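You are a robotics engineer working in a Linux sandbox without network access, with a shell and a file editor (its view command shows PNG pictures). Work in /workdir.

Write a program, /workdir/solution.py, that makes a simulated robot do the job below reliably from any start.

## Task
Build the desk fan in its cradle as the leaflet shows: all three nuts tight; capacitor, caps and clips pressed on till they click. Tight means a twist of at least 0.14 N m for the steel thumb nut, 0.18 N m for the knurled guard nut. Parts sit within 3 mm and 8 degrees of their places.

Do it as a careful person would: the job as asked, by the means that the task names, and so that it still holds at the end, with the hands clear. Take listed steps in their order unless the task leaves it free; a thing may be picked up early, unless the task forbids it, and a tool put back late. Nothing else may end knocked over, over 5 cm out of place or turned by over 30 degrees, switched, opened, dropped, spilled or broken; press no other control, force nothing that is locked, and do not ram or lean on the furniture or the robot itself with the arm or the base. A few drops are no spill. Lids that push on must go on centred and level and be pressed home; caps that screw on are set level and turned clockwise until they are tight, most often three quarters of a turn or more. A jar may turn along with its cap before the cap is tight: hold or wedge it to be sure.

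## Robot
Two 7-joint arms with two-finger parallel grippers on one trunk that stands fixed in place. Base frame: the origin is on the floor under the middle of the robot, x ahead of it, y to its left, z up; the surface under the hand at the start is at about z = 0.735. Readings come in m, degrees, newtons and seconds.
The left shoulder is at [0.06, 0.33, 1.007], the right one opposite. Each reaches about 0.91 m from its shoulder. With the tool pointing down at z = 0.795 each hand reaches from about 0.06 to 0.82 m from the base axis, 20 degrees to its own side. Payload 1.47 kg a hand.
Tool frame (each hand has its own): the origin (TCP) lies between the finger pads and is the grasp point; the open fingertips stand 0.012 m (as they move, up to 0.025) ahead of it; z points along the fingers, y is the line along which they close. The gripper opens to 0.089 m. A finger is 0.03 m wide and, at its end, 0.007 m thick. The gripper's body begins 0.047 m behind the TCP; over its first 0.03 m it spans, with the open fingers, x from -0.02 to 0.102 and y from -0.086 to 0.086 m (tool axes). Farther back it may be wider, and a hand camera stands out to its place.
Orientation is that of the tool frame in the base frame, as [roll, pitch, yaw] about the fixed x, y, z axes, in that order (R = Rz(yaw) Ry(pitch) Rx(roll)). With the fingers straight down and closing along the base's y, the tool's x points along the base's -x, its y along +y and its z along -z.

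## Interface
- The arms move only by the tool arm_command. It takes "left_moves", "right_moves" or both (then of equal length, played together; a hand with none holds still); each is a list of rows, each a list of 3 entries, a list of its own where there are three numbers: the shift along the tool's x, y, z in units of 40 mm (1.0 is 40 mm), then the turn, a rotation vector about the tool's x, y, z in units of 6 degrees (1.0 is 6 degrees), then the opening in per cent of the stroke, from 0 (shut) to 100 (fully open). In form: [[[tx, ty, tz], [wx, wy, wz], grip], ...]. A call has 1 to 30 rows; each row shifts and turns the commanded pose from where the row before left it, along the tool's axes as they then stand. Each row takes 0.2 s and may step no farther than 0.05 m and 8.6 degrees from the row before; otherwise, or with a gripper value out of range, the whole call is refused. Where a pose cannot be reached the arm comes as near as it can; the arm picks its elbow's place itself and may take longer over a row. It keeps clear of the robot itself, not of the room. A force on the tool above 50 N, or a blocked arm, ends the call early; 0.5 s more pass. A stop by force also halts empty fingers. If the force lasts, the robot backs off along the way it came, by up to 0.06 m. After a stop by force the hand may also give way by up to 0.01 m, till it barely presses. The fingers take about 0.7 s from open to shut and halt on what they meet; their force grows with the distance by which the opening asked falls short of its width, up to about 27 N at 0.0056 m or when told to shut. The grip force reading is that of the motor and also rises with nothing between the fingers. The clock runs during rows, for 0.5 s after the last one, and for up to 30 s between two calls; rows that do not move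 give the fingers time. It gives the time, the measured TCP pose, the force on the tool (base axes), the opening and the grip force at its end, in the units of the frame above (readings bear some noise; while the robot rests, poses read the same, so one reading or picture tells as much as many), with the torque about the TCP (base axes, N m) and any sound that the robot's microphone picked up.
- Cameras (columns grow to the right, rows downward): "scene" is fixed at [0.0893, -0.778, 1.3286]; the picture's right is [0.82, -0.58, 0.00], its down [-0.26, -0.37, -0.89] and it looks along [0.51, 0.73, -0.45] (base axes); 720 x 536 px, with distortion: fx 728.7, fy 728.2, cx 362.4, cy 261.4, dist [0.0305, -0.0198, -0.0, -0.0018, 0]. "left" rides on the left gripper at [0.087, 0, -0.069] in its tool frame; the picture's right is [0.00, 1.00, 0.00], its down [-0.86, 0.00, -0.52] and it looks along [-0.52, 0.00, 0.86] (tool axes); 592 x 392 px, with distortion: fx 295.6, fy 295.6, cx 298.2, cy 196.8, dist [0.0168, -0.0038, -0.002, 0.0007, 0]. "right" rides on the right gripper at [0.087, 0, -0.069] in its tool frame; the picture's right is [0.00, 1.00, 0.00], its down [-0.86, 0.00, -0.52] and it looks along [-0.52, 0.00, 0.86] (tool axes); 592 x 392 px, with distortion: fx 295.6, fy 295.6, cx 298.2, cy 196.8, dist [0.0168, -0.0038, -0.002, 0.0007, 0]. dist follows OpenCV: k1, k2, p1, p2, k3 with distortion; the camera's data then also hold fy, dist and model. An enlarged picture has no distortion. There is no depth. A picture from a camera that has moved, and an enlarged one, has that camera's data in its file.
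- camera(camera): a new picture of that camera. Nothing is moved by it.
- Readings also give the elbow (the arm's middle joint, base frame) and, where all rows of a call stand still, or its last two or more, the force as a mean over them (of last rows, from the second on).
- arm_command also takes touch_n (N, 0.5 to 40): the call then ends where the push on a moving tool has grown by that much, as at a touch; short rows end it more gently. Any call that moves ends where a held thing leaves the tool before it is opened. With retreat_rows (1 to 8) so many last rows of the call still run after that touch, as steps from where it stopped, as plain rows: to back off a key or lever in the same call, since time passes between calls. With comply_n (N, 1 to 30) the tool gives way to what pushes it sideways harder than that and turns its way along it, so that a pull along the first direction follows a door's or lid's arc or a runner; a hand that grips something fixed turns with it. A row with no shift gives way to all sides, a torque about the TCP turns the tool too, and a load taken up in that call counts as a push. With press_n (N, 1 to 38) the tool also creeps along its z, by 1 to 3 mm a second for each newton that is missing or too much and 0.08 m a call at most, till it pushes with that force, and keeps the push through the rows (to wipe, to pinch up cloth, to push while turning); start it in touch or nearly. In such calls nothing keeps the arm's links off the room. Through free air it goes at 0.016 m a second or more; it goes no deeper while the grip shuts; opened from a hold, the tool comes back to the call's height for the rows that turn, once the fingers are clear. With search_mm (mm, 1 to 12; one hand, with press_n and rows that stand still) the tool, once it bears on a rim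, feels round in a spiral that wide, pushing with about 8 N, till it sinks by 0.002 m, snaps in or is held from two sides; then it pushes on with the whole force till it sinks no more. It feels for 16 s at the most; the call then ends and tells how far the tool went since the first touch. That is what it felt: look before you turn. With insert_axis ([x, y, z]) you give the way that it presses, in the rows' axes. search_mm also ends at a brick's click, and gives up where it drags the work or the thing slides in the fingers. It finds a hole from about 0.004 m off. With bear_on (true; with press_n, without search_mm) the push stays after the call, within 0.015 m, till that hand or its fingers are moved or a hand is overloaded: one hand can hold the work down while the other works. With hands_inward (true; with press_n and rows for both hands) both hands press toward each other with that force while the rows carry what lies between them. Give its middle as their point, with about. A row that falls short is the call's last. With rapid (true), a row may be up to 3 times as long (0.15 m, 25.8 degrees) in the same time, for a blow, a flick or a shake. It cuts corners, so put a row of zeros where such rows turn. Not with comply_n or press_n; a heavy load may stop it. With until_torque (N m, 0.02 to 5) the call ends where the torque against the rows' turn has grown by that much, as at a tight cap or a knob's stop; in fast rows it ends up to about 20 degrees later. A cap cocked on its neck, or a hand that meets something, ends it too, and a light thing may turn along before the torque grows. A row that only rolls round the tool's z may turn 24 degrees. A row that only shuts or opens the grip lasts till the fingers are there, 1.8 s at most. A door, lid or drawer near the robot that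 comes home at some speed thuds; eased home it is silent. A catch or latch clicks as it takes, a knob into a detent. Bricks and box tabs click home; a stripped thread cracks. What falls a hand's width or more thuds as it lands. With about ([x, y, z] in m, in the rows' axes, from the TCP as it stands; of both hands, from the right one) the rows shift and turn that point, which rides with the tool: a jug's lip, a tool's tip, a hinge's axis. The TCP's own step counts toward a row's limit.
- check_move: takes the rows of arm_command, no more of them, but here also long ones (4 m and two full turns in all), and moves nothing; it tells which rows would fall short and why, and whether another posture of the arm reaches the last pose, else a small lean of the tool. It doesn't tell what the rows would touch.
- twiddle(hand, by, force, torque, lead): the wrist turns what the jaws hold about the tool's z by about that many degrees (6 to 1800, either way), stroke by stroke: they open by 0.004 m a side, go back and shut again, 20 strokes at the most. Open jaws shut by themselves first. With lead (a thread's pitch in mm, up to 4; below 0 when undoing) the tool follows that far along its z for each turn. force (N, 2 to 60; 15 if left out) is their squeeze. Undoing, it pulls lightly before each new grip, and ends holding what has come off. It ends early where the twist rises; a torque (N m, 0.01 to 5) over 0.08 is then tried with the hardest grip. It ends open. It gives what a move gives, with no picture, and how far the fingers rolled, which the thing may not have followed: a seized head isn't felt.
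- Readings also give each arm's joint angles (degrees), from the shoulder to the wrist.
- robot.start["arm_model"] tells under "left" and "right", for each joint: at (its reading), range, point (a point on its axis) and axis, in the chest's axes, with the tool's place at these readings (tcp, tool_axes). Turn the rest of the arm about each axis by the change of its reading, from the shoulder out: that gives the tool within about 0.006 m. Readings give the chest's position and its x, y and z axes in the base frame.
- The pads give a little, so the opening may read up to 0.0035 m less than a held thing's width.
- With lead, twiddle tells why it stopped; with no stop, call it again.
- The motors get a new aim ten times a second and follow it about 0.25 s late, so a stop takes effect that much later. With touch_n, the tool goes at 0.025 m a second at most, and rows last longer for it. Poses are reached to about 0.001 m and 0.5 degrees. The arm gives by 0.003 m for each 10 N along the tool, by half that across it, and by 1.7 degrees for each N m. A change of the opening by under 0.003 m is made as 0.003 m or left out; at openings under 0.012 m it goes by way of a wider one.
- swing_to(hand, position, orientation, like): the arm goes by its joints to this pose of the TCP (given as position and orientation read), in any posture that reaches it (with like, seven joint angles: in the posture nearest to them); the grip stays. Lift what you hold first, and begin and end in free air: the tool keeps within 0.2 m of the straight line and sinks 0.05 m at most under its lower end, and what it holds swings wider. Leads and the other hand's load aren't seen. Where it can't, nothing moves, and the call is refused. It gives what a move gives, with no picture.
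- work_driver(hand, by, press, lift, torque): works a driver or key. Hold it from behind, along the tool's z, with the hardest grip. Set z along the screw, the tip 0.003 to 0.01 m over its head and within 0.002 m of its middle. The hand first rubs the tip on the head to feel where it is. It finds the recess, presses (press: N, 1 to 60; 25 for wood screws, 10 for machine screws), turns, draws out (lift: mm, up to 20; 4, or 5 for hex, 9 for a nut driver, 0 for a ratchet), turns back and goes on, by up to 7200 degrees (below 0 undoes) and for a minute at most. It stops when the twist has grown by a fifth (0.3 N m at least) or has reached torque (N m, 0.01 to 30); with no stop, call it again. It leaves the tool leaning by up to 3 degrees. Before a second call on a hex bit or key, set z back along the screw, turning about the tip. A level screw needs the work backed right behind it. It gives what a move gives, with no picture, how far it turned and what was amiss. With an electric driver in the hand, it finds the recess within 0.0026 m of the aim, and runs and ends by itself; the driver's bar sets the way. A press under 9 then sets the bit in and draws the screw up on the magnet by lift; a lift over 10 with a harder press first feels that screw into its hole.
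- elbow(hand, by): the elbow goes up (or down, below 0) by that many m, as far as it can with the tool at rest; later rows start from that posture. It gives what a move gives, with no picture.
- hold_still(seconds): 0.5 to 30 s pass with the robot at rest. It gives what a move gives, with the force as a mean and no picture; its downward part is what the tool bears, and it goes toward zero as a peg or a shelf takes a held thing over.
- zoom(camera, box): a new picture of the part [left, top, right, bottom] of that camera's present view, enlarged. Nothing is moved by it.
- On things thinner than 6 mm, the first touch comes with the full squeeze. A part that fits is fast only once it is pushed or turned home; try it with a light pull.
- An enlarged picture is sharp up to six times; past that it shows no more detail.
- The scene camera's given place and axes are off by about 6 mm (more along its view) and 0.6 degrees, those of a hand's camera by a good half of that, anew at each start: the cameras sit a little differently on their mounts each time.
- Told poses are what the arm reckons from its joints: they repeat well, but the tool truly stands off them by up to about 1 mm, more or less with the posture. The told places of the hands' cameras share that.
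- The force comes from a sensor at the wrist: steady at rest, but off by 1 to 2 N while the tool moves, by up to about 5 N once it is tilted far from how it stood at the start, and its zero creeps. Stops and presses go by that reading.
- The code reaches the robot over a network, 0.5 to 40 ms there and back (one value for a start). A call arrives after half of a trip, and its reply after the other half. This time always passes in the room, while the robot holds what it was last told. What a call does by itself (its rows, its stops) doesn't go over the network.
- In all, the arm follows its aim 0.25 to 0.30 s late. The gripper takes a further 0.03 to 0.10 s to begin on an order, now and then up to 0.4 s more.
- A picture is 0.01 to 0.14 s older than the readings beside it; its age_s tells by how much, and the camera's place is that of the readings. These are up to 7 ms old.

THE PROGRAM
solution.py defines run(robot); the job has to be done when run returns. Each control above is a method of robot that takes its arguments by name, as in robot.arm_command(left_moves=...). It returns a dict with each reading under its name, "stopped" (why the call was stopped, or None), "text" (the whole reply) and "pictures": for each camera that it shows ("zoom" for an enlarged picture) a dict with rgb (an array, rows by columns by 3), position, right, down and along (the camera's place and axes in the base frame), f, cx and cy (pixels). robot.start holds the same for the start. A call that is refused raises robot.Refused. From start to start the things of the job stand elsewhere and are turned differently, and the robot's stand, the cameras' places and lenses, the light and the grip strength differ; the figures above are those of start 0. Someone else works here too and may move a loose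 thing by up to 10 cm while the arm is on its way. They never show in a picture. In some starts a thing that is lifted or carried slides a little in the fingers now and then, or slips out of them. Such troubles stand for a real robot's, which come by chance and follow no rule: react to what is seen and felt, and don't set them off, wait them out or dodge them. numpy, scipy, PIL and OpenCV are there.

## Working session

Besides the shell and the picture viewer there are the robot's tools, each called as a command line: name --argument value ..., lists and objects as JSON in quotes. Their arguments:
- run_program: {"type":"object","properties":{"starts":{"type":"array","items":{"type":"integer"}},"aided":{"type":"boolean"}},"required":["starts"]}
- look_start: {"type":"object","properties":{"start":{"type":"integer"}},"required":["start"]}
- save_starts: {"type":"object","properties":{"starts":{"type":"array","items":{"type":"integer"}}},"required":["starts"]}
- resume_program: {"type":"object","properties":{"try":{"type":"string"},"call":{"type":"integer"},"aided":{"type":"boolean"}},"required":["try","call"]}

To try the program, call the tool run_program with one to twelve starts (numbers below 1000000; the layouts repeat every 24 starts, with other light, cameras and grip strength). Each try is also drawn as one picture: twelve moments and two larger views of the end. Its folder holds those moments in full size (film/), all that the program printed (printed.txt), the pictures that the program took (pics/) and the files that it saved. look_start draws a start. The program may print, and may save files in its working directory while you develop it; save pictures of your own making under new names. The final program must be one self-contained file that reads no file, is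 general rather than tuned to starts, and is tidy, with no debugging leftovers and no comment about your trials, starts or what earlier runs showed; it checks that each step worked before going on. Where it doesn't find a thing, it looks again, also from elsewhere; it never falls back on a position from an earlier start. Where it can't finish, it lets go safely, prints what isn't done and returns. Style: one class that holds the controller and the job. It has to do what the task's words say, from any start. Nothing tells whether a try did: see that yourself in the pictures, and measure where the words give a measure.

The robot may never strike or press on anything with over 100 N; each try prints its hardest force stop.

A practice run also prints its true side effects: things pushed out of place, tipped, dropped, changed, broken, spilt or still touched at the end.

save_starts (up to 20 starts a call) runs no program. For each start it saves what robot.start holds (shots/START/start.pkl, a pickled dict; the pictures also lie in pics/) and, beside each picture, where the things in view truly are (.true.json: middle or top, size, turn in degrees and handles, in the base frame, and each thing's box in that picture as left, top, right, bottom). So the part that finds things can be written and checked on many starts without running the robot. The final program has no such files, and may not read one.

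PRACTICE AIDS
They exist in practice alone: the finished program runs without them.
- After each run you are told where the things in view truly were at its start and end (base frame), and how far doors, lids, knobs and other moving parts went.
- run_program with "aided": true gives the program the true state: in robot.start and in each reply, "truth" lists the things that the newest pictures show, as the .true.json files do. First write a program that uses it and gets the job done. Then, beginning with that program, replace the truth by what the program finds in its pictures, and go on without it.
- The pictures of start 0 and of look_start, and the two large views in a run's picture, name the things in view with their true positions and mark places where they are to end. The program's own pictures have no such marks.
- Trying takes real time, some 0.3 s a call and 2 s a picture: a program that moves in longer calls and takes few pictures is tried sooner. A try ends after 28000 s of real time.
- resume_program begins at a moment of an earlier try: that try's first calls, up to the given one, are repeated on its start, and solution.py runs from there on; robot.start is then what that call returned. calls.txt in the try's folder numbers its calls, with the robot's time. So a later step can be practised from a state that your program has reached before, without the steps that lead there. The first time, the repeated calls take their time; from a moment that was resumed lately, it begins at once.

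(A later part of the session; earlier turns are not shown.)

```bash
cd /workdir && cat src/h_plan.py src/f_control.py
```

```text
    # ------------------------------------------------------------ planning

    def strain(self, hand, tools, rise):
        """What each tool pose, and the one `rise` above it, asks of an arm; infinite where out of reach."""
        shoulder = self.shoulder[hand]
        length = np.maximum(stretch(shoulder, tools), stretch(shoulder, shifted(tools, rise * UP)))
        twist = np.abs(wrap(bearing(tools[:, :3, 1]) + 90 - bearing(wrist_line(shoulder, tools))))
        across = np.maximum(-SIDE[hand] * tools[:, 1, 3], 0)
        fine = ((length < ARM_LENGTH) & (twist < 163) & (across < 0.22)
                & (np.abs(tools[:, 2, 1]) < 0.2) & (tools[:, 2, 2] < -0.45))
        return np.where(fine, np.maximum(length - 0.6, 0) * 30 + (twist / 160) ** 2 + 5 * across, np.inf)

    def repeats(self, hand, tools):
        """How often a hand has already tried to grip about like each of the tool poses, in this step."""
        return sum((np.linalg.norm((tools - tried)[:, :3, 3], axis=1) < 0.015)
                   & (np.linalg.norm((tools - tried)[:, :3, :3], axis=(1, 2)) < 0.6) for tried in self.tried[hand])

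    def crowding(self, tool, width, opening, cloud, back=HOVER * UP):
        """What it costs to come down to `back` off a pose and go on to it; infinite where the hand would touch."""
        boxes = np.vstack([hand_boxes(width)[:2], hand_boxes(opening)])
        middles, halves = apply(tool, (boxes[:, :3] + boxes[:, 3:]) / 2), (boxes[:, 3:] - boxes[:, :3]) / 2
        low, high = (middles + sign * halves @ np.abs(tool[:3, :3].T) for sign in (-1, 1))
        if low[:4, 2].min() < TABLE + MM or low[4:, 2].min() < TABLE + 4 * MM:
            return np.inf
        if len(cloud) > 2000 and self.crowding(tool, width, opening, cloud[::17], back) == np.inf:
            return np.inf
        low, high, gaps = low.min(0) - 0.007, high.max(0) + 0.007, np.full(len(boxes), 0.01)
        cloud = cloud[np.all((cloud > low + np.minimum(back, 0)) & (cloud < high + np.maximum(back, 0)), axis=1)]
        rises = np.arange(0, cloud[:, 2].max(initial=0) - low[2] - back[2], 0.012)
        for shift in [*np.linspace(0 * back, back, 5, endpoint=False), *back + np.outer(rises, UP)]:
            cloud = cloud[cloud[:, 2] > low[2] + shift[2]]
            gaps = np.minimum(gaps, box_distance(boxes, apply(inverse(tool), cloud - shift)))
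            if gaps[:4].min() < 0.6 * MM or gaps[4:].min() < 2 * MM:
                return np.inf
        return (max(5 * MM - gaps[:4].min(), 0) + max(7 * MM - gaps[4:].min(), 0)) / (2 * MM)

    def plan(self, thing, start, goal, scene, rise=None):
        """The cheapest way to take a thing from one pose to another among the things of a scene, or None.

        With `rise` the goal is its final place, which it has to enter from that much higher. Without it the hand
        may also slip in aslant, along its fingers, under what overhangs the thing.
        """
        kind, cloud, best = thing.kind, self.obstacles(scene, thing), Record(cost=np.inf)
        clouds = [cloud[np.linalg.norm(cloud - pose[:3, 3], axis=1) < 0.3] for pose in (start, goal)]
        matching = np.subtract.outer(kind.yaws, kind.yaws) % (kind.period or 1) == 0
        limit = np.inf
        for way in pinches(kind, rise is not None, slant(start) > 45):
            if way.cost > min(best.cost, limit):
                break
            tools = start @ way.grips, goal @ way.grips
            corners = tools[1][:, 2, 3] + tools[1][:, 2, 2] * tip_reach(way.width) - PAD * np.abs(tools[1][:, 2, 0])
            fall = np.maximum(TABLE + 1.5 * MM - corners, 0)
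            tools[1][:, 2, 3] += fall
            falling = np.where(fall < 0.011, fall / MM, np.inf)
            strains = {hand: (self.strain(hand, tools[0], HOVER) + 4 * self.repeats(hand, tools[0]),
                              self.strain(hand, tools[1], rise or 0.03) + falling) for hand in HANDS}
            for aslant, gap in product((False, True)[:1 + (rise is None)], (5 * MM, 2.5 * MM)):
                opening = way.width + 2 * gap
                backs = -ASLANT * tools[0][:, :3, 2] if aslant else np.tile(HOVER * UP, (len(way.grips), 1))

                @cache
                def crowd(side, index):
                    back = backs[index] if side == 0 or goal is start else HOVER * UP
                    cost = self.crowding(tools[side][index], way.width, opening, clouds[side], back)
                    fouled = cost < np.inf and side == 0 and fouls(kind, way.grips[index], way.width, opening)
                    return np.inf if fouled else cost

                for hand, (taking, placing) in strains.items():
                    costs = np.add.outer(taking, placing) + way.cost + 0.3 * (hand != self.working)
                    costs += 10 * aslant + (gap < 4 * MM)
                    pairs = np.argwhere(matching & (costs < best.cost))
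                    for cost, a, b in sorted((costs[a, b], a, b) for a, b in pairs):
                        cost += crowd(0, a) if cost < best.cost else 0
                        cost += crowd(1, b) if cost < best.cost else 0
                        if cost < best.cost and self.reaches(hand, tools[0][a]) and self.reaches(hand, tools[1][b]):
                            best = Record(cost=cost, hand=hand, way=way, grip=way.grips[a], opening=opening,
                                          back=backs[a], goal=tools[1][b] @ inverse(way.grips[a]))
                            limit = min(limit, max(way.cost + 2.5, cost - 6))
        return best if best.cost < np.inf else None

    def seat(self, step):
        """Where a step's part belongs; what goes on the rear guard's pins follows that guard's twist."""
        return self.cradle.pose @ spun(self.twist * (step.host is REAR_GUARD)) @ step.seat

    def plan_step(self, step, thing, start, scene):
        goal = shifted(self.seat(step), (step.release - step.seat[2, 3]) * UP)
        return self.plan(thing, start, goal, scene, step.entry - step.release + CLEARANCE)

    def free_spots(self, thing):
        """Places well within reach, and clear of the finished fan, where a thing can be set down; the best first."""
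        fan = Record(kind=REAR_GUARD, pose=self.cradle.pose)
        tree = cKDTree(self.obstacles(self.things + [fan], thing)[:, :2])
        spots = np.array(list(product(np.arange(0.37, 0.66, 0.02), np.arange(-0.34, 0.35, 0.02))))
        room = np.minimum(tree.query(spots)[0] - thing.kind.shape.radius, 0.06)
        aside = np.minimum(np.linalg.norm(spots - self.cradle.pose[:2, 3], axis=1), 0.24)
        worth = room + 0.15 * aside - 0.05 * np.linalg.norm(spots - (0.48, thing.pose[1, 3] / 2), axis=1)
        return [np.r_[spots[k], 0] for k in np.argsort(-worth)[:24:8] if room[k] > 0.005]

    def plan_relay(self, step, thing, now, then):
        """A way to set a thing down where it can later be taken to its seat, or else where it can be turned up."""
        kind, spots = thing.kind, self.free_spots(thing)
        if not self.plan(thing, thing.pose, thing.pose, now):
            return None
        stand = [(STANDING, yaw) for yaw in ((90, 0, 45, 135) if kind.period else (0,))]
        lie = [(way_up, yaw) for way_up in tumbles(kind) if 90 in way_up for yaw in range(0, 360, 45)]
        stand = stand if kind is not ROTOR and slant(thing.pose) < 135 else []
        lie = lie if kind is ROTOR or slant(thing.pose) > 45 else []
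        shift = [(UPSIDE_DOWN, 0)] * int(slant(thing.pose) > 135)
        for spot, (way_up, yaw) in [*product(spots, stand), *product(spots[:2], lie), *product(spots, shift)]:
            rest = upright(spot, yaw) @ resting(kind, way_up)
            rest = shifted(rest, (spot - apply(rest, kind.shape.middle)) * (1, 1, 0))
            if way_up is UPSIDE_DOWN:
                onward = np.linalg.norm((spot - centre(thing))[:2]) > 0.03
            elif way_up is STANDING or kind is ROTOR:
                onward = self.plan_step(step, thing, rest, then)
            else:
                onward = self.plan(thing, rest, upright(spot + TABLE * UP, yaw), now)
            plan = onward and self.plan(thing, thing.pose, rest, now)
            if plan:
                return plan
        return None

    def part_for(self, step, scene):
        """The loose part for a step; of two, the one that is on its peg or else lies on that side."""
        side = self.cradle.pose[:2, :2] @ step.seat[:2, 3]
        spare = [thing for thing in scene if thing.kind is step.kind and not thing.seated]
        return max(spare, key=lambda thing: (self.depth(step, thing) < 1, thing.pose[:2, 3] @ side), default=None)

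    def depth(self, step, thing):
        """How far a thing that is squarely on a step's peg has still to go down; infinite where it is not on it."""
        off = inverse(self.seat(step)) @ thing.pose
        turned_by = abs(wrap(bearing(off[:3, 0]), thing.kind.period or 1))
        square = np.linalg.norm(off[:2, 3]) < 2.5 * MM and slant(off) < 6 and turned_by < 6
        return off[2, 3] if square and off[2, 3] < step.entry - step.seat[2, 3] else np.inf

    def steps_left(self):
        return JOB[sum(thing.seated for thing in self.things if thing is not self.cradle):]

    def foresee(self):
        """Each step that is left, with its part and with the things as they will stand by then."""
        scene = self.things
        for step in self.steps_left():
            thing = self.part_for(step, scene)
            if thing:
                yield step, thing, scene
            scene = without(scene, thing) + [Record(kind=step.kind, pose=self.seat(step), seated=True)]
HANDS = ("left", "right")
HOVER, ASLANT, CLEARANCE, SEATED = 0.055, 0.08, 0.014, 0.0033
SIDE = dict(left=1, right=-1)
VIEWS = (  # two rounds of places from above which the whole bench is seen
    [(0.36, 0.24), (0.56, 0.3), (0.74, 0.27), (0.52, 0), (0.36, -0.24), (0.56, -0.3), (0.74, -0.27), (0.72, -0.02)],
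    [(0.3, 0), (0.45, 0.36), (0.68, 0.38), (0.66, 0.12), (0.45, -0.1), (0.45, -0.38), (0.68, -0.38), (0.73, -0.14)])


class FanBuilder:
    """The controller of both arms, what it knows of the bench, and the job."""

    def __init__(self, robot):
        self.robot = robot
        self.setbacks = (RuntimeError, ValueError, robot.Refused)
        self.models = robot.start["arm_model"]
        self.chest = frame(robot.start["chest position"], np.transpose(robot.start["chest axes"]))
        self.shoulder = {hand: apply(self.chest, self.models[hand]["point"][0]) for hand in HANDS}
        self.lens = {hand: robot.start["pictures"][hand] for hand in HANDS}
        self.mount = {hand: np.eye(4) for hand in HANDS}
        self.offset = {hand: np.zeros(3) for hand in HANDS}
        self.bias = {hand: (camera_pose(self.lens[hand]) @ inverse(CAMERA))[:3, 3] - robot.start[hand + "_position"]
                     for hand in HANDS}
        self.reading, self.tool, self.clicked = None, {}, False
        self.note(robot.start)
        self.aim = dict(self.tool)
        self.opening = dict.fromkeys(HANDS, STROKE)
        self.cradle, self.twist, self.things = None, 0.0, []
        self.load = dict.fromkeys(HANDS)
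        self.tried = {hand: [] for hand in HANDS}
        self.working, self.errand, self.secured, self.way_out = None, None, None, None

    # ------------------------------------------------------------ moving

    def note(self, reading):
        self.reading = reading
        self.clicked |= any(sound in str(reading.get("heard")) for sound in ("snap", "click"))
        for hand in HANDS:
            axes = Rotation.from_euler("xyz", reading[hand + "_orientation"], degrees=True).as_matrix()
            self.tool[hand] = frame(reading[hand + "_position"] + self.bias[hand] + self.offset[hand], axes)

    def width(self, hand):
        return self.reading[hand + "_width"]

    def elbow_droop(self, hand):
        return abs(self.reading[hand + "_joint angles"][2])

    def posture(self, hand, tool):
        if stretch(self.shoulder[hand], tool) > ARM_LENGTH:
            return None
        return solve_arm(self.models[hand], inverse(self.chest) @ tool)

    def reaches(self, hand, tool):
        return self.posture(hand, tool) is not None

    def play(self, hand, rows, **options):
        """Moves through rows, each a tool pose or an opening; returns why it stopped early, or None."""
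        while rows:
            start, end, opening, steps = self.aim[hand], self.aim[hand], self.opening[hand], []
            for row in rows[:30]:
                before = end
                end, opening = (row, opening) if np.ndim(row) else (end, row)
                step = inverse(before) @ end
                steps.append([(step[:3, 3] / 0.04).tolist(), (rotation_vector(step) / 6).tolist(),
                              float(np.clip(100 * opening / STROKE, 0, 100))])
            self.note(self.robot.arm_command(**{hand + "_moves": steps}, **options))
            rows, here, stopped = rows[30:], self.tool[hand], self.reading["stopped"]
            self.opening[hand] = opening
            if "search_mm" in options:
                self.aim[hand] = frame(here[:3, 3], end[:3, :3])
            elif "press_n" in options:
                self.aim[hand] = shifted(end, (here - end)[2, 3] * UP)
            else:
                self.aim[hand] = nearest_between(start, end, here) if stopped else end
            if np.linalg.norm(difference(self.aim[hand], here)) > 7:
                self.aim[hand] = here
            self.mind_load(hand)
            if stopped:
                return stopped
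        return None

    def mind_load(self, hand):
        load = self.load[hand]
        if load:
            load.pose = self.tool[hand] @ load.held
            if self.width(hand) < load.width / 2 or "left the tool" in str(self.reading["stopped"]):
                self.load[hand] = None
                raise RuntimeError(f"the {load.kind.name} has slipped out of the fingers")

    def line(self, hand, start, goal, step=0.04, angle=7.0):
        """Poses along a straight line on which the last joint stays within its range."""
        shoulder = self.shoulder[hand]
        (swing0, azimuth0), (swing1, _) = attitude(start), attitude(goal)
        spin = (wrist_turn(shoulder, goal) - wrist_turn(shoulder, start)
                + wrap(bearing(wrist_line(shoulder, goal)) - bearing(wrist_line(shoulder, start))))
        if abs(wrap(spin)) < 12:
            spin = wrap(spin)
        way = goal[:3, 3] - start[:3, 3]
        count = int(max(np.linalg.norm(way) / step, (abs(spin) + np.linalg.norm(swing1 - swing0)) / angle)) + 1
        return [frame(start[:3, 3] + t * way, turn(swing0 + t * (swing1 - swing0)) @ tool_axes(azimuth0 + t * spin))
                for t in np.arange(1, count + 1) / count]

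    def move(self, hand, goal, step=0.04, rest=0, **options):
        return self.play(hand, self.line(hand, self.aim[hand], goal, step) + [goal] * rest, **options)

    def swing(self, hand, goal):
        """Goes by the joints into the elbow-up posture for a pose; tells whether it could."""
        angles = self.posture(hand, goal)
        if angles is None:
            return False
        try:
            self.note(self.robot.swing_to(
                hand=hand, position=(goal[:3, 3] - self.bias[hand] - self.offset[hand]).tolist(), like=angles.tolist(),
                orientation=Rotation.from_matrix(goal[:3, :3]).as_euler("xyz", degrees=True).tolist()))
        except self.robot.Refused:
            return False
        arrived = self.off(hand, goal) < 5 * MM and not self.reading["stopped"]
        self.aim[hand] = goal if arrived else self.tool[hand]
        return arrived

    def cloud(self, scene):
        return np.vstack([np.zeros((1, 3))] + [apply(thing.pose, thing.kind.shape.skin) for thing in scene])

    def obstacles(self, scene, but):
        return np.vstack([self.cloud(without(scene, but)), apply(self.cradle.pose, KEEP_OUT)])

    def lifts(self, hand, poses):
        """How much each pose has to be raised to keep the hand and its load well above everything."""
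        load = self.load[hand]
        body = hand_skin(round(self.opening[hand] if load is None else load.width, 3))
        if load:
            body = np.vstack([body, apply(load.held, load.kind.shape.skin[::3])])

        def cells(points):
            return tuple(np.clip((points[:, :2] + (0, 0.75)) // 0.005, 0, 299).astype(int).T)

        cloud, heights = self.obstacles(self.things, load), np.full((300, 300), TABLE, np.float32)
        np.maximum.at(heights, cells(cloud), cloud[:, 2])
        heights = cv2.dilate(heights, np.ones((7, 7))) + 0.02
        return np.array([max(0, (heights[cells(points)] - points[:, 2]).max())
                         for points in (apply(pose, body) for pose in poses)])

    def travel(self, hand, goal):
        """Goes up and across to a pose, clear of all that is known, and feels its way down to it."""
        start = self.aim[hand]
        poses = [start] + self.line(hand, start, goal, step=0.02)
        heights = np.array([pose[2, 3] for pose in poses]) + self.lifts(hand, poses)
        heights = maximum_filter1d(heights, 3)
        heights = np.minimum(np.maximum.accumulate(heights), np.maximum.accumulate(heights[::-1])[::-1])
        path = [start]
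        for pose, height in zip(poses, heights):
            pose = self.within_reach(hand, shifted(pose, (height - pose[2, 3]) * UP), ARM_LENGTH + 2 * MM)
            path += self.line(hand, path[-1], pose, step=0.03, angle=8)
        if heights[-1] < goal[2, 3] + 5 * MM:
            stopped = self.play(hand, path[1:] + self.line(hand, path[-1], goal))
        else:
            stopped = self.play(hand, path[1:]) or self.move(hand, goal, step=0.015, touch_n=10)
        if not stopped and (self.off(hand, goal) > 4 * MM or self.elbow_droop(hand) > 72):
            self.raise_elbow(hand)
            stopped = self.move(hand, goal, step=0.015, touch_n=10)
        if stopped or self.off(hand, goal) > 6 * MM:
            raise RuntimeError(f"the {hand} hand did not get where it was sent")

    def off(self, hand, goal):
        return np.linalg.norm((self.tool[hand] - goal)[:3, 3])

    def rise(self, hand, by, step=0.015):
        return self.move(hand, shifted(self.aim[hand], by * UP), step=step, rest=1)

    def raise_elbow(self, hand):
        """Gives an arm its elbow-up posture back, well above everything."""
        high = shifted(self.aim[hand], (self.lifts(hand, [self.aim[hand]])[0] + 0.04) * UP)
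        high = self.within_reach(hand, high, ARM_LENGTH - 0.01)
        if self.reaches(hand, high):
            self.move(hand, high)
            self.swing(hand, high)
            self.mind_load(hand)

    def within_reach(self, hand, tool, length):
        """The pose, drawn towards the shoulder till the arm is no longer than `length`."""
        inward = -heading(bearing(wrist_line(self.shoulder[hand], tool)))
        return shifted(tool, max(stretch(self.shoulder[hand], tool) - length, 0) * inward)

    def take_turn(self, hand):
        """Parks the other hand, and makes this one ready."""
        if self.working not in (None, hand):
            self.park(self.working)
        self.working = hand
        if self.elbow_droop(hand) > 15:
            self.raise_elbow(hand)

    def park(self, hand):
        home = frame([0.40, 0.52 * SIDE[hand], 1.06], tool_axes(0))
        if self.cradle:
            self.opening[hand] = STROKE
            self.travel(hand, home)
        self.swing(hand, home)
        self.working = None
```

```bash
cd /workdir && cat src/g_look.py src/e_vision.py
```

```text
    # ------------------------------------------------------------ looking

    def picture(self, hand, box):
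        shot = self.robot.zoom(camera=hand, box=[int(side) for side in box])["pictures"]["zoom"]
        told = shifted(camera_pose(shot), self.offset[hand])
        self.tool[hand] = told @ inverse(CAMERA)
        picture = develop(shot, hand, self.tool[hand], self.width(hand), white_balance(self.lens[hand]))
        picture.told = told
        picture.pose = picture.told @ self.mount[hand]
        return picture

    def look(self, hand, point, radius):
        """An enlarged picture of all that lies within a radius of a point."""
        lens = self.lens[hand]
        local = apply(inverse(self.tool[hand] @ CAMERA @ self.mount[hand]), point)
        size = np.array(lens["rgb"].shape[1::-1])
        half = np.minimum(max(1.15 * lens["f"] * radius / local[2], 33) * np.array([1.25, 1]), size / 2)
        middle = np.clip(local[:2] / local[2] * lens["f"] + (lens["cx"], lens["cy"]), half, size - half)
        return self.picture(hand, np.round(np.r_[middle - half, middle + half]))

    def look_at(self, hand, kind, pose):
        return self.look(hand, apply(pose, kind.shape.middle), max(kind.shape.radius + 0.01, 0.03))

    def survey(self, places):
        """Pictures from high above places on the bench."""
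        pictures, axes = [], tool_axes(0, -20)
        for hand in HANDS:
            for x, y in places:
                goal = frame((x, y, TABLE + 0.4) - axes @ CAMERA[:3, 3], axes)
                if (y >= 0) != (hand == "left") or not self.reaches(hand, goal):
                    continue
                if self.cradle:
                    self.go_looking(hand, goal)
                else:
                    self.swing(hand, goal)
                pictures += [self.picture(hand, (left, 0, left + 300, 250)) for left in (30, 262)]
            if not self.cradle:
                self.park(hand)
        return pictures

    def circle_round(self, middle, radius):
        """Pictures, from several sides, of all that lies within a radius of a point."""
        def viewpoints(hand):
            outward = bearing(middle - self.shoulder[hand])
            for azimuth in (-150, -75, 0, 75, 150):
                tools = (facing(middle, outward + azimuth, *view) for view in product((8, -10, -31), (0.25, 0.32)))
                yield from islice((tool for tool in tools if self.can_hover(hand, tool)), 1)

        tours = {hand: list(viewpoints(hand)) for hand in HANDS if SIDE[hand] * middle[1] > -0.08}
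        hand = max(tours, key=lambda hand: (len(tours[hand]), hand == self.working))
        tools = tours[hand][::1 if wrist_turn(self.shoulder[hand], self.aim[hand]) < 0 else -1]
        return [self.look(self.go_looking(hand, tool), middle, radius) for tool in tools]

    def can_hover(self, hand, tool):
        return self.reaches(hand, tool) and not self.lifts(hand, [tool])[0]

    def go_looking(self, hand, tool):
        self.take_turn(hand)
        self.opening[hand] = STROKE
        self.travel(hand, tool)
        return hand

    def on_bench(self, points):
        if not self.cradle:
            return 0.35 < points[0] < 0.85 and abs(points[1]) < 0.3
        x, y, _ = apply(inverse(self.cradle.pose), points).T / MM
        taken = np.any([(x0 < x) & (x < x1) & (y0 < y) & (y < y1) for x0, x1, y0, y1, _, _ in NEIGHBOURS], axis=0)
        return (x > -520) & (x < 390) & (y > np.where(abs(x) < 220, -200, -300)) & (y < 390) & ~taken

    def find(self, pictures, kind):
        """The things of a kind that rest on the bench apart from the known ones, the likeliest first."""
        tree, sightings = cKDTree(self.cloud(self.things)), []

        def free(picture, point):
            sight = point + np.outer(np.linspace(-0.1, 0.4, 70), picture.pose[:3, 3] - point)
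            return self.on_bench(point) and tree.query(sight, distance_upper_bound=5 * MM)[0].min() > 5 * MM

        for picture, rest in product(pictures, kind.rests):
            for pose in search(picture, kind, resting(kind, rest), lambda point: free(picture, point)):
                pose, score, seen = likeness(picture, kind, pose, self.things)
                if score * seen > 0.25 and free(picture, apply(pose, kind.spot).mean(0)):
                    sightings.append(loose(kind, pose, score * seen))
        sightings = sorted(sightings, key=lambda thing: -thing.score)[:14]
        for thing in sightings:
            thing.score = agreement(pictures, thing, self.things)
        return distinct(sightings)

    def likely_places(self, pictures, kind, most, near):
        """Where on the bench, or on anything on it, the pictures hint at a part; `near` is a point and a radius."""
        tree, reach = cKDTree(self.cloud(self.things)), min(kind.shape.radius, 0.04)
        pace = max(3 * MM, reach / 5)
        ground = apply(self.cradle.pose, list(product(np.arange(-0.52, 0.39, pace), np.arange(-0.3, 0.39, pace), [0])))
        ground = ground[self.on_bench(ground) & (np.linalg.norm((ground - near[0])[:, :2], axis=1) < near[1])]
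        beside = cKDTree(tree.data[:, :2]).query(ground[:, :2], distance_upper_bound=reach)[0] < reach
        points = np.vstack([ground[beside | (z < reach)] + z * UP for z in np.arange(5 * MM, 0.19, pace)])
        gaps = tree.query(points, distance_upper_bound=reach + pace)[0]
        points = points[(gaps > 4 * MM) & (np.minimum(gaps, points[:, 2] - TABLE) < reach + pace)]
        votes, places = colour_votes(pictures, kind, points, self.things), []
        while len(places) < most and votes.max(initial=0) > 0.08:
            places.append(points[votes.argmax()])
            votes[np.linalg.norm(points - places[-1], axis=1) < 1.2 * reach] = 0
        return places

    def hunt(self, pictures, kind, places):
        """Fits a part, fallen any way up, near each of the places and on its peg; the likeliest come first."""
        spot, pace = kind.spot.mean(0), max(2.5 * MM, kind.shape.radius / 11)
        reach = kind.shape.radius if broad(kind) else min(kind.shape.radius, 0.03)
        grid = pace * np.array(list(product(range(-int(reach / pace), int(reach / pace) + 1), repeat=3)))
        grid, trials = grid[np.linalg.norm(grid, axis=1) <= reach], []
        for place in places:
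            over_board = box_distance(BOARD[None], apply(inverse(self.cradle.pose), [place]) * (1, 1, 0))[0] == 0
            rests = [spun(yaw) @ resting(kind, rest, TABLE + BOARD[5] * over_board)
                     for rest in tumbles(kind) for yaw in range(0, 360 if 90 in rest else kind.period or 1, 15)]
            rests = [shifted(rest, (place - apply(rest, spot)) * (1, 1, 0)) for rest in rests]
            trials.append((rests, grid[grid[:, 2] == 0], [4, 4, 0.5, 0, 0, 15], 0.04))
            leans = [frame(place - axes @ spot, axes) for axes in attitudes(kind)]
            trials.append((leans, grid, [4, 4, 4, 20, 20, 20], 0))
        step = self.steps_left()[0]
        if step.kind is kind:
            ends = [np.eye(4), upended(kind)][:1 + (UPSIDE_DOWN in tumbles(kind))]
            seeds = [self.seat(step) @ spun(yaw) @ end
                     for end in ends for yaw in range(0, kind.period or 1, 6)]
            heights = np.arange(0, step.entry - step.seat[2, 3] + 3 * MM, 2 * MM)
            trials.append((seeds, np.outer(heights, UP), [1, 1, 3, 4, 4, 4], 0.04))
        found = []
        for seeds, offsets, freedom, bonus in trials:
            others = self.others(Record(pose=seeds[0]))
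            views = [picture for picture in pictures if in_view(picture, apply(seeds[0], [spot]))[0]]
            for seed in best_seeds(views, kind, seeds, offsets, 0.6 * pace)[:4 * bool(views)]:
                pose, support = fit(views, kind.shape, seed, freedom, 1.1 * pace / MM, others)
                room = 1 if freedom[0] == 1 else self.room(kind, pose, others)
                found.append(loose(kind, pose, room * merit(views, kind, pose, support, others) + bonus))
        return distinct(thing for thing in found if self.on_bench(centre(thing)) and not self.known(thing))

    def room(self, kind, pose, others):
        """One where a part would be clear of the bench and of the other things, less where it would be in them."""
        skin = apply(pose, kind.shape.skin)
        sunk = [inside(other.kind.shape, apply(inverse(other.pose), skin)) for other in others]
        return 1 - 3 * np.any(sunk + [skin[:, 2] < TABLE - 2 * MM], axis=0).mean()

    def known(self, thing):
        """Whether a sighting is just one of the known things over again."""
        radius = thing.kind.shape.radius
        return any(np.linalg.norm(centre(other) - centre(thing)) < 0.6 * min(other.kind.shape.radius, radius)
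                   for other in self.things if other.kind is thing.kind or not other.seated)

    def sightings(self, kind, pictures, lost):
        """Close looks at where a part might be: first by the pictures at hand, then by new ones of all the bench."""
        tried, radius = [np.zeros(3)], kind.shape.radius
        for views in (None, *VIEWS)[not pictures:]:
            pictures = self.survey(views) if views else pictures
            near = (centre(lost), 0.15) if lost and not views else (centre(self.cradle), 1.0)
            places = self.likely_places(pictures, kind, 6 if radius < 0.03 else 2, near)
            for guess in distinct(self.find(pictures, kind) + self.hunt(pictures, kind, places))[:3]:
                if guess.score > 0.2 and np.linalg.norm(tried - centre(guess), axis=1).min() > 0.008:
                    tried.append(centre(guess))
                    close = self.circle_round(centre(guess), max(radius + 0.012, 0.03))
                    places = [apply(guess.pose, kind.spot).mean(0)]
                    places += self.likely_places(close, kind, 1, (centre(guess), radius + 0.02))
                    for thing in self.hunt(close, kind, places)[:1]:
                        self.read_label(close, thing)
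                        yield thing

    def retrieve(self, kind, pictures, lost=None):
        """Looks for a part that has fallen or been moved, till it is sure of it or has looked everywhere."""
        best = Record(score=0.3)
        for thing in self.sightings(kind, pictures, lost):
            best = max(best, thing, key=lambda thing: thing.score)
            if best.score > 0.42:
                break
        if best.score > 0.3:
            self.things.append(best)

    def calibrate(self, hand):
        """Looks at the cradle from all round, to learn how the camera sits and where this arm has the cradle."""
        middle, pictures = apply(self.cradle.pose, (0, 0, 0.035)), []
        outward = bearing(middle - self.shoulder[hand])
        for azimuth, tilt in ((-140, -15), (-80, 8), (-40, -31), (0, 8), (40, -31), (80, 8), (140, -15)):
            tool = facing(middle, outward + azimuth, tilt, 0.25)
            if self.can_hover(hand, tool):
                pictures.append(self.look(self.go_looking(hand, tool), middle, 0.08))
        pose = shifted(self.cradle.pose, (TABLE - self.cradle.pose[2, 3]) * UP)
        for reach in (9, 3):
            pose, support = fit(pictures, CRADLE.shape, pose, [9, 9, 0, 0, 0, 2], reach,
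                                mount_freedom=[4, 4, 4, 0.4, 0.4, 0.4])
        if support < 0.3:
            raise RuntimeError(f"the {hand} camera could not be calibrated on the cradle")
        self.mount[hand] = inverse(pictures[0].told) @ pictures[0].pose
        return pose

    def get_bearings(self):
        """Finds the cradle, makes both arms agree on its place, and finds the parts."""
        for hand in HANDS:
            self.park(hand)
        pictures = self.survey(VIEWS[0])
        found = self.find(pictures, CRADLE) or self.find(self.survey(VIEWS[1]), CRADLE)
        if not found:
            raise RuntimeError("the cradle was not found")
        self.cradle = found[0]
        self.cradle.seated, self.things = True, [self.cradle]
        seen = {hand: self.calibrate(hand) for hand in HANDS}
        self.cradle.pose = shifted(seen["left"], (seen["right"] - seen["left"])[:3, 3] / 2)
        for hand in HANDS:
            self.offset[hand] = (self.cradle.pose - seen[hand])[:3, 3]
            self.aim[hand] = shifted(self.aim[hand], self.offset[hand])
        self.note(self.reading)
        for picture in pictures:
            picture.pose = shifted(picture.told, self.offset[picture.hand]) @ self.mount[picture.hand]
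        self.take_stock(pictures)

    def take_stock(self, pictures):
        """Finds all of the parts."""
        for kind in LOOSE:
            self.things += self.find(pictures, kind)[:kind.count]
        for thing in self.things:
            if thing.kind is CAPACITOR:
                self.read_label(self.circle_round(centre(thing), 0.03), thing)
        for kind in (kind for kind in LOOSE if kind is not STAND):
            for _ in range(kind.count - sum(thing.kind is kind for thing in self.things)):
                self.retrieve(kind, pictures)

    def measure_twist(self):
        """Measures how far the rear guard has turned within the play of its key."""
        guard = self.seated(REAR_GUARD)
        pictures = self.circle_round(centre(guard), 0.115)
        poses = [guard.pose @ spun(yaw) for yaw in (0, -3, 3, -6, 6, -9, 9)]
        yaw = bearing(best_fit(pictures, REAR_GUARD.shape, poses, [1, 1, 2, 0, 0, 3], 3, self.others(guard))[0][:3, 0])
        guard.pose = upright(guard.pose[:3, 3], yaw)
        self.twist = wrap(yaw - bearing(self.cradle.pose[:3, 0]), 180)

    def missing(self, pictures, thing):
        """Whether a loose thing is gone from its place in the pictures that should show it."""
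        others, shape = self.others(thing), thing.kind.shape
        points = apply(thing.pose, shape.points)
        views = [picture for picture in pictures if in_view(picture, points, others).mean() > 0.8]
        supports = [fit([view], shape, thing.pose, [2, 2, 0.5, 0, 0, 2], 2.5, others)[1] for view in views]
        return len(views) > 1 and max(supports) < 0.38 * thing.kind.clarity

    def read_label(self, pictures, thing):
        """Tells the capacitor's top from its bottom by the lettering."""
        if thing.kind is CAPACITOR:
            poses = thing.pose, thing.pose @ upended(CAPACITOR)
            thing.pose = max(poses, key=lambda pose: lettering(pictures, pose, self.others(thing)))
# ---------------------------------------------------------------- seeing

MARGIN = 250
SIGHT = 0.55
FINGER_TINT = np.array([1.04, 1.0, 0.86])


def camera_pose(shot):
    return frame(shot["position"], Rotation.from_matrix(np.c_[shot["right"], shot["down"], shot["along"]]).as_matrix())


def white_balance(shot):
    """The gains that give the black fingers, at the foot of a hand camera's picture, their tint in plain light."""
    pixels = np.asarray(shot["rgb"], np.float32)[200:].reshape(-1, 3)
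    tint = pixels[pixels.max(1) < 70].sum(0) + 1
    return np.clip(FINGER_TINT * tint[1] / tint, 0.85, 1.18).astype(np.float32)
< truncated lines 261-283 >
... each mm at a point."""
    return picture.focal * MM / max(apply(inverse(picture.pose), point)[2], 0.03)


def in_view(picture, points, others=(), border=3):
    """Which points lie in the picture and are hidden neither by the fingers nor by the other things."""
    pixels = project(picture, points)
    seen = np.all((pixels > border) & (pixels < picture.size - 1 - border), axis=1)
    for shape, pose in [(picture.fingers, picture.tool)] + [(other.kind.shape, other.pose) for other in others]:
        back = inverse(pose)
        seen[seen] = ~hidden(shape, apply(back, points[seen]), apply(back, picture.pose[:3, 3]))
    return seen


def outline(picture, shape, pose, others=(), clip=True, thin=1):
    """The visible edge points of a shape, their pixels and the normals there."""
    points, tangents = edges(shape, apply(inverse(pose), picture.pose[:3, 3]), thin)
    points, tangents = apply(pose, points), tangents @ pose[:3, :3].T
    pixels = project(picture, points)
    along = project(picture, points + MM * tangents) - pixels
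    length = np.linalg.norm(along, axis=1)
    keep = length > 0.25 * scale(picture, pose[:3, 3])
    if clip:
        keep &= in_view(picture, points, others)
    return points[keep], pixels[keep], along[keep, ::-1] * [1, -1] / length[keep, None]


def sample(image, pixels):
    pixels = np.asarray(pixels, np.float32)
    return cv2.remap(image, pixels[..., 0], pixels[..., 1], cv2.INTER_LINEAR, borderMode=cv2.BORDER_REPLICATE)


def nearest_edges(picture, pixels, normals, spread):
    """For each pixel, how far along its normal the likeliest edge lies, and a weight from 0 to 1."""
    steps = np.arange(-int(2.5 * spread) - 3, int(2.5 * spread) + 4)
    line = pixels[:, None] + steps[:, None] * normals[:, None]
    tone = sum(sample(picture.tone, line + side * normals[:, None, ::-1] * [1, -1]) for side in (-1.5, 0, 1.5)) / 3
    slope = np.linalg.norm(tone[:, 2:] - tone[:, :-2], axis=2) / 2
    before, here, after = slope[:, :-2], slope[:, 1:-1], slope[:, 2:]
    offset = steps[2:-2] + np.clip((before - after) / np.minimum(before - 2 * here + after, -1e-6) / 2, -0.5, 0.5)
    weight = (here >= before) * (here > after) * (here > 2) * here / (here + 8) * np.exp(-(offset / spread) ** 2 / 2)
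    best = np.arange(len(pixels)), weight.argmax(1)
    return offset[best], weight[best]


def edge_equations(picture, shape, pose, spread, others, pivot):
    """Weighted misses of a shape's edges (mm) and their slopes by the shape's and by the camera's pose."""
    points, pixels, normals = outline(picture, shape, pose, others)
    if len(points) < 5:
        return np.zeros(0), np.zeros((0, 12)), np.zeros(0)
    magnify = scale(picture, pivot)
    offset, weight = nearest_edges(picture, pixels, normals, max(spread * magnify, 0.9))
    local = apply(inverse(picture.pose), points)
    by_local = np.c_[normals, -np.sum(normals * local[:, :2], axis=1) / local[:, 2]] * picture.focal / local[:, 2:]
    by_point = by_local @ picture.pose[:3, :3].T
    slopes = np.c_[by_point * MM, np.radians(np.cross(points - pivot, by_point)),
                   -by_local * MM, -np.radians(np.cross(local, by_local))]
    trust = np.sqrt(weight) / np.hypot(1.5, 0.8 * magnify)
    return offset * trust, slopes * trust[:, None], weight


def fit(pictures, shape, pose, freedom, reach=3.0, others=(), axes=np.eye(3), pivot=None, mount_freedom=None):
    """Moves a shape till its edges lie on those in the pictures, which may start `reach` mm off.

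    `freedom` is how far it may shift (mm) and turn (degrees) along `axes`. With `mount_freedom` the pictures'
    camera may shift and turn on its mount too. Returns the pose and how well the edges are borne out (0 to 1).
    """
    sigma = np.r_[freedom, np.zeros(6) if mount_freedom is None else mount_freedom] + 1e-4
    pivot = apply(pose, shape.middle) if pivot is None else pivot
    start, total, support = pose, np.zeros(12), 0.0
    mount = inverse(pictures[0].told) @ pictures[0].pose
    for spread in [*np.geomspace(reach, 0.35, int(4 + 2.5 * np.log(reach / 0.35))), 0.35]:
        parts = [edge_equations(picture, shape, pose, spread, others, pivot + axes @ total[:3] * MM)
                 for picture in pictures]
        misses, slopes, weights = (np.concatenate(column) for column in zip(*parts))
        support = weights.sum() / (len(weights) + 10)
        slopes[:, :3], slopes[:, 3:6] = slopes[:, :3] @ axes, slopes[:, 3:6] @ axes
        total += np.linalg.solve(slopes.T @ slopes + np.diag(sigma ** -2), slopes.T @ misses - total / sigma ** 2)
        pose = shifted(turned(start, axes @ total[3:6], pivot), axes @ total[:3] * MM)
        if mount_freedom is not None:
            for picture in pictures:
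                picture.pose = picture.told @ mount @ frame(total[6:9] * MM, turn(total[9:]))
    return pose, support


def best_fit(pictures, shape, poses, *limits, **options):
    """The best of the fits from several poses; the others have to beat the first one clearly."""
    first, *rest = (fit(pictures, shape, pose, *limits, **options) for pose in poses)
    return max([first] + [result for result in rest if result[1] > first[1] + 0.04], key=lambda result: result[1])


def colour_mask(picture, colour):
    if colour not in picture.masks:
        hsv = cv2.cvtColor(cv2.GaussianBlur(picture.rgb, (0, 0), 0.7) / 256, cv2.COLOR_RGB2HSV)
        hue, saturation, value = cv2.split(hsv)
        (hue0, hue1), (saturation0, saturation1), (value0, value1) = COLOURS[colour]
        mask = (((hue - hue0) % 360 <= hue1 - hue0) & (value >= value0) & (value <= value1)
                & (saturation >= saturation0) & (saturation * np.minimum(2 * value, 1) <= saturation1))
        mat = (hue > 80) & (hue < 165) & (saturation > 0.085) & (value > 0.22) & (colour != "green")
        picture.masks[colour] = (mask & ~mat).astype(np.uint8)
    return picture.masks[colour]


def colour_share(pictures, kind, pose, others=()):
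    """How much of what is seen of a part has the part's colour."""
    spot, right, count = apply(pose, kind.trace), 0.0, 0
    for picture in pictures:
        seen = in_view(picture, spot, others)
        right += sample(colour_mask(picture, kind.colour), project(picture, spot)[None])[0, seen].sum()
        count += seen.sum()
    return right / max(count, 4)


def slope_maps(picture):
    """How strongly an edge with each of twelve normals shows at each pixel."""
    if picture.slopes is None:
        dx, dy = (cv2.Sobel(picture.tone, -1, *order, scale=1 / 8) for order in ((1, 0), (0, 1)))
        slopes = np.array([np.linalg.norm(dx * np.cos(angle) + dy * np.sin(angle), axis=2)
                           for angle in np.arange(12) * np.pi / 12], np.float32)
        slopes = np.maximum(slopes - np.roll(slopes, 6, 0) - 1, 0)
        picture.slopes = np.pad((255 * slopes / (slopes + 8)).astype(np.uint8), [(0, 0)] + [(MARGIN, MARGIN + 1)] * 2)
    return picture.slopes


def foreground(picture, window):
    """Where the picture differs from what surrounds it in a window of so many pixels."""
    half = int(window / 8)
    if half not in picture.masks:
        small = cv2.resize(picture.tone, None, fx=0.25, fy=0.25, interpolation=cv2.INTER_AREA).astype(np.uint8)
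        ground = cv2.resize(cv2.medianBlur(small, 2 * half + 1), picture.size.tolist())
        picture.masks[half] = np.linalg.norm(picture.tone - ground, axis=2) > 14
    return picture.masks[half]


def colour_patches(picture, kind, rest):
    """Groups of pixels on which the middle of a resting part's spot might lie."""
    spot = apply(rest, kind.spot)
    magnify = scale(picture, unproject(picture, picture.size / 2, spot[:, 2].mean()))
    radii = np.linalg.norm((spot - spot.mean(0))[:, :2], axis=1) / MM * magnify
    half = int(radii.max()) + 2
    out = np.hypot(*np.mgrid[-half:half + 1, -half:half + 1])
    kernel = sum(np.abs(out - radius) < 0.8 for radius in radii).astype(np.float32)
    mask = colour_mask(picture, kind.colour) * foreground(picture, 96 * magnify)
    likely = cv2.filter2D(mask, cv2.CV_32F, kernel / kernel.sum()) > (0.7 if abs(rest[2, 2]) > 0.99 else 0.55)
    labels = cv2.connectedComponents(cv2.dilate(likely.astype(np.uint8), np.ones((5, 5))))[1]
    stride = max(1, round(1.3 * magnify))
    pixels = np.argwhere(labels[::stride, ::stride])[:, ::-1] * stride
    keys = labels[pixels[:, 1], pixels[:, 0]]
    for key in np.unique(keys):
        patch = pixels[keys == key]
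        tiles = (patch - patch.min(0)) // int(50 * magnify) @ [1, 1000]
        yield from (patch[tiles == tile] for tile in np.unique(tiles))


def edge_scores(picture, maps, shape, pose, anchor, patch):
    """How well a shape's edges are borne out when its image is moved from the anchor to each pixel of the patch."""
    _, pixels, normals = outline(picture, shape, pose, clip=False, thin=1 + len(shape.points) // 250)
    bins = np.round(np.arctan2(normals[:, 1], normals[:, 0]) * 12 / np.pi).astype(int) % 12
    at = np.clip(np.round(pixels - anchor).astype(int), -MARGIN, MARGIN) + MARGIN
    offsets = np.ravel_multi_index((bins, at[:, 1], at[:, 0]), maps.shape)
    return maps.ravel()[(patch @ [1, maps.shape[2]])[:, None] + offsets].sum(1) / (255 * max(len(offsets), 1))


def best_match(picture, kind, rest, patch, yaws):
    """The score and pose of a resting part whose spot lies in the patch, over all of the yaws."""
    middle, anchor = apply(rest, kind.spot).mean(0), patch.mean(0)
    place, best = unproject(picture, anchor, middle[2]), (-1,)
    for yaw in yaws:
        pose = shifted(turned(rest, yaw * UP, middle), place - middle)
        scores = edge_scores(picture, slope_maps(picture), kind.shape, pose, anchor, patch)
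        if scores.max() > best[0]:
            best = scores.max(), shifted(pose, unproject(picture, patch[scores.argmax()], middle[2]) - place)
    return best


def best_seeds(pictures, kind, seeds, offsets, slack):
    """Each seed pose moved by the offset that suits all of the pictures best, give or take `slack`; the best first."""
    middle = apply(seeds[0], kind.spot).mean(0)
    edge, colour = np.zeros((2, len(seeds), len(offsets)))
    for picture in pictures:
        window = np.ones((int(2 * slack / MM * scale(picture, middle)) | 1,) * 2)
        maps = np.array([cv2.dilate(plane, window) for plane in slope_maps(picture)])
        anchor = project(picture, middle)
        patch = np.clip(project(picture, middle + offsets).round(), 0, picture.size - 1).astype(int)
        for row, seed in enumerate(seeds):
            edge[row] += edge_scores(picture, maps, kind.shape, seed, anchor, patch)
            trace = project(picture, apply(seed, kind.trace)) - anchor
            colour[row] += sample(colour_mask(picture, kind.colour), patch[:, None] + trace).mean(1)
    scores = edge * (len(pictures) + colour)
    return [shifted(seeds[row], offsets[scores[row].argmax()]) for row in np.argsort(-scores.max(1))]


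def search(picture, kind, rest, allowed, most=4):
    """Poses in which a part, resting like `rest` and turned any way, fits the picture; the best come first."""
    height = apply(rest, kind.spot)[:, 2].mean()
    period = max(kind.period, 1) if abs(rest[2, 2]) > 0.99 else 360
    patches = [patch for patch in colour_patches(picture, kind, rest)
               if allowed(unproject(picture, patch.mean(0), height))]
    rough = sorted(((*best_match(picture, kind, rest, patch, np.arange(0, period, 15)), patch) for patch in patches),
                   key=lambda match: -match[0])[:most]
    yaws = np.arange(0, period, np.degrees(min(3 * MM / kind.shape.radius, 0.25)))
    fine = [best_match(picture, kind, rest, patch, yaws) for score, _, patch in rough if score > 0.1]
    return [pose for score, pose in sorted(fine, key=lambda match: -match[0]) if score > 0.15]


def likeness(picture, kind, pose, others):
    """A resting part fitted to a picture: its pose, how well edges and colour agree, and how fully it is seen."""
    pose, support = fit([picture], kind.shape, pose, [3, 3, 0.7, 0, 0, 3], 2, others)
    seen = len(outline(picture, kind.shape, pose, others)[0]) / len(outline(picture, kind.shape, pose, clip=False)[0])
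    return pose, support * colour_share([picture], kind, pose, others), min(seen / 0.8, 1)


def agreement(pictures, thing, others):
    """How well a thing agrees with all of the pictures that should show it; its old score counts as one."""
    spot = apply(thing.pose, thing.kind.spot)
    views = [likeness(picture, thing.kind, thing.pose, others)[1:] for picture in pictures
             if in_view(picture, spot, others).mean() > 0.6]
    return (thing.score / 2 + sum(score * seen for score, seen in views)) / (0.5 + sum(seen for _, seen in views))


def colour_votes(pictures, kind, points, known):
    """How much stands out round each of the points, in a part's colour above all; less where known things are."""
    skins = np.vstack([apply(thing.pose, skin[skin[:, 2] > BOARD[5] + MM] if thing.kind is CRADLE else skin)
                       for thing in known for skin in [thing.kind.shape.skin]])
    total, count = np.zeros(len(points)), np.full(len(points), 0.7)
    for picture in pictures:
        magnify = scale(picture, unproject(picture, picture.size / 2, skins[:, 2].min()))
        across = magnify * min(kind.shape.radius, 0.03) / MM
        cover = np.zeros(picture.size[::-1], np.float32)
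        cover[pixel_index(picture, skins[in_view(picture, skins)])] = 0.65
        weight = 1 - cv2.dilate(cover, np.ones((int(5 * magnify) | 1,) * 2))
        share = (0.3 + 0.7 * colour_mask(picture, kind.colour)) * foreground(picture, 5 * across) * weight
        share = cv2.blur(share, (int(1.2 * across) | 1,) * 2)
        seen = in_view(picture, points) & (np.linalg.norm(points - picture.pose[:3, 3], axis=1) < SIGHT)
        total[seen] += share[pixel_index(picture, points[seen])]
        count += seen
    return total / count


def pixel_index(picture, points):
    return tuple(np.round(project(picture, points)).astype(int).T[::-1])


def merit(pictures, kind, pose, support, others):
    """How sure it is that a fitted part is there; 0.3 is doubtful and 0.45 is sure."""
    views = min(0.4 + 0.2 * len(pictures), 1)
    return views * support / kind.clarity * (0.7 + 0.3 * colour_share(pictures, kind, pose, others))


def lettering(pictures, pose, others):
    """How much more than a blank face the capacitor's top face shows, or zero where it is not seen."""
    face, contrasts = apply(pose, crate(-11, 11, -1.5, 1.5, 26, 26, 0.5) * MM), []
    for picture in pictures:
        sight = picture.pose[:3, 3] - face.mean(0)
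        if sight @ pose[:3, 2] > 0.25 * np.linalg.norm(sight) and in_view(picture, face, others).all():
            tone = sample(picture.tone, project(picture, face)[None])[0].mean(1)
            contrasts.append(np.percentile(tone, 90) - np.percentile(tone, 20))
    return np.median(contrasts) - 12 if contrasts else 0.0
```

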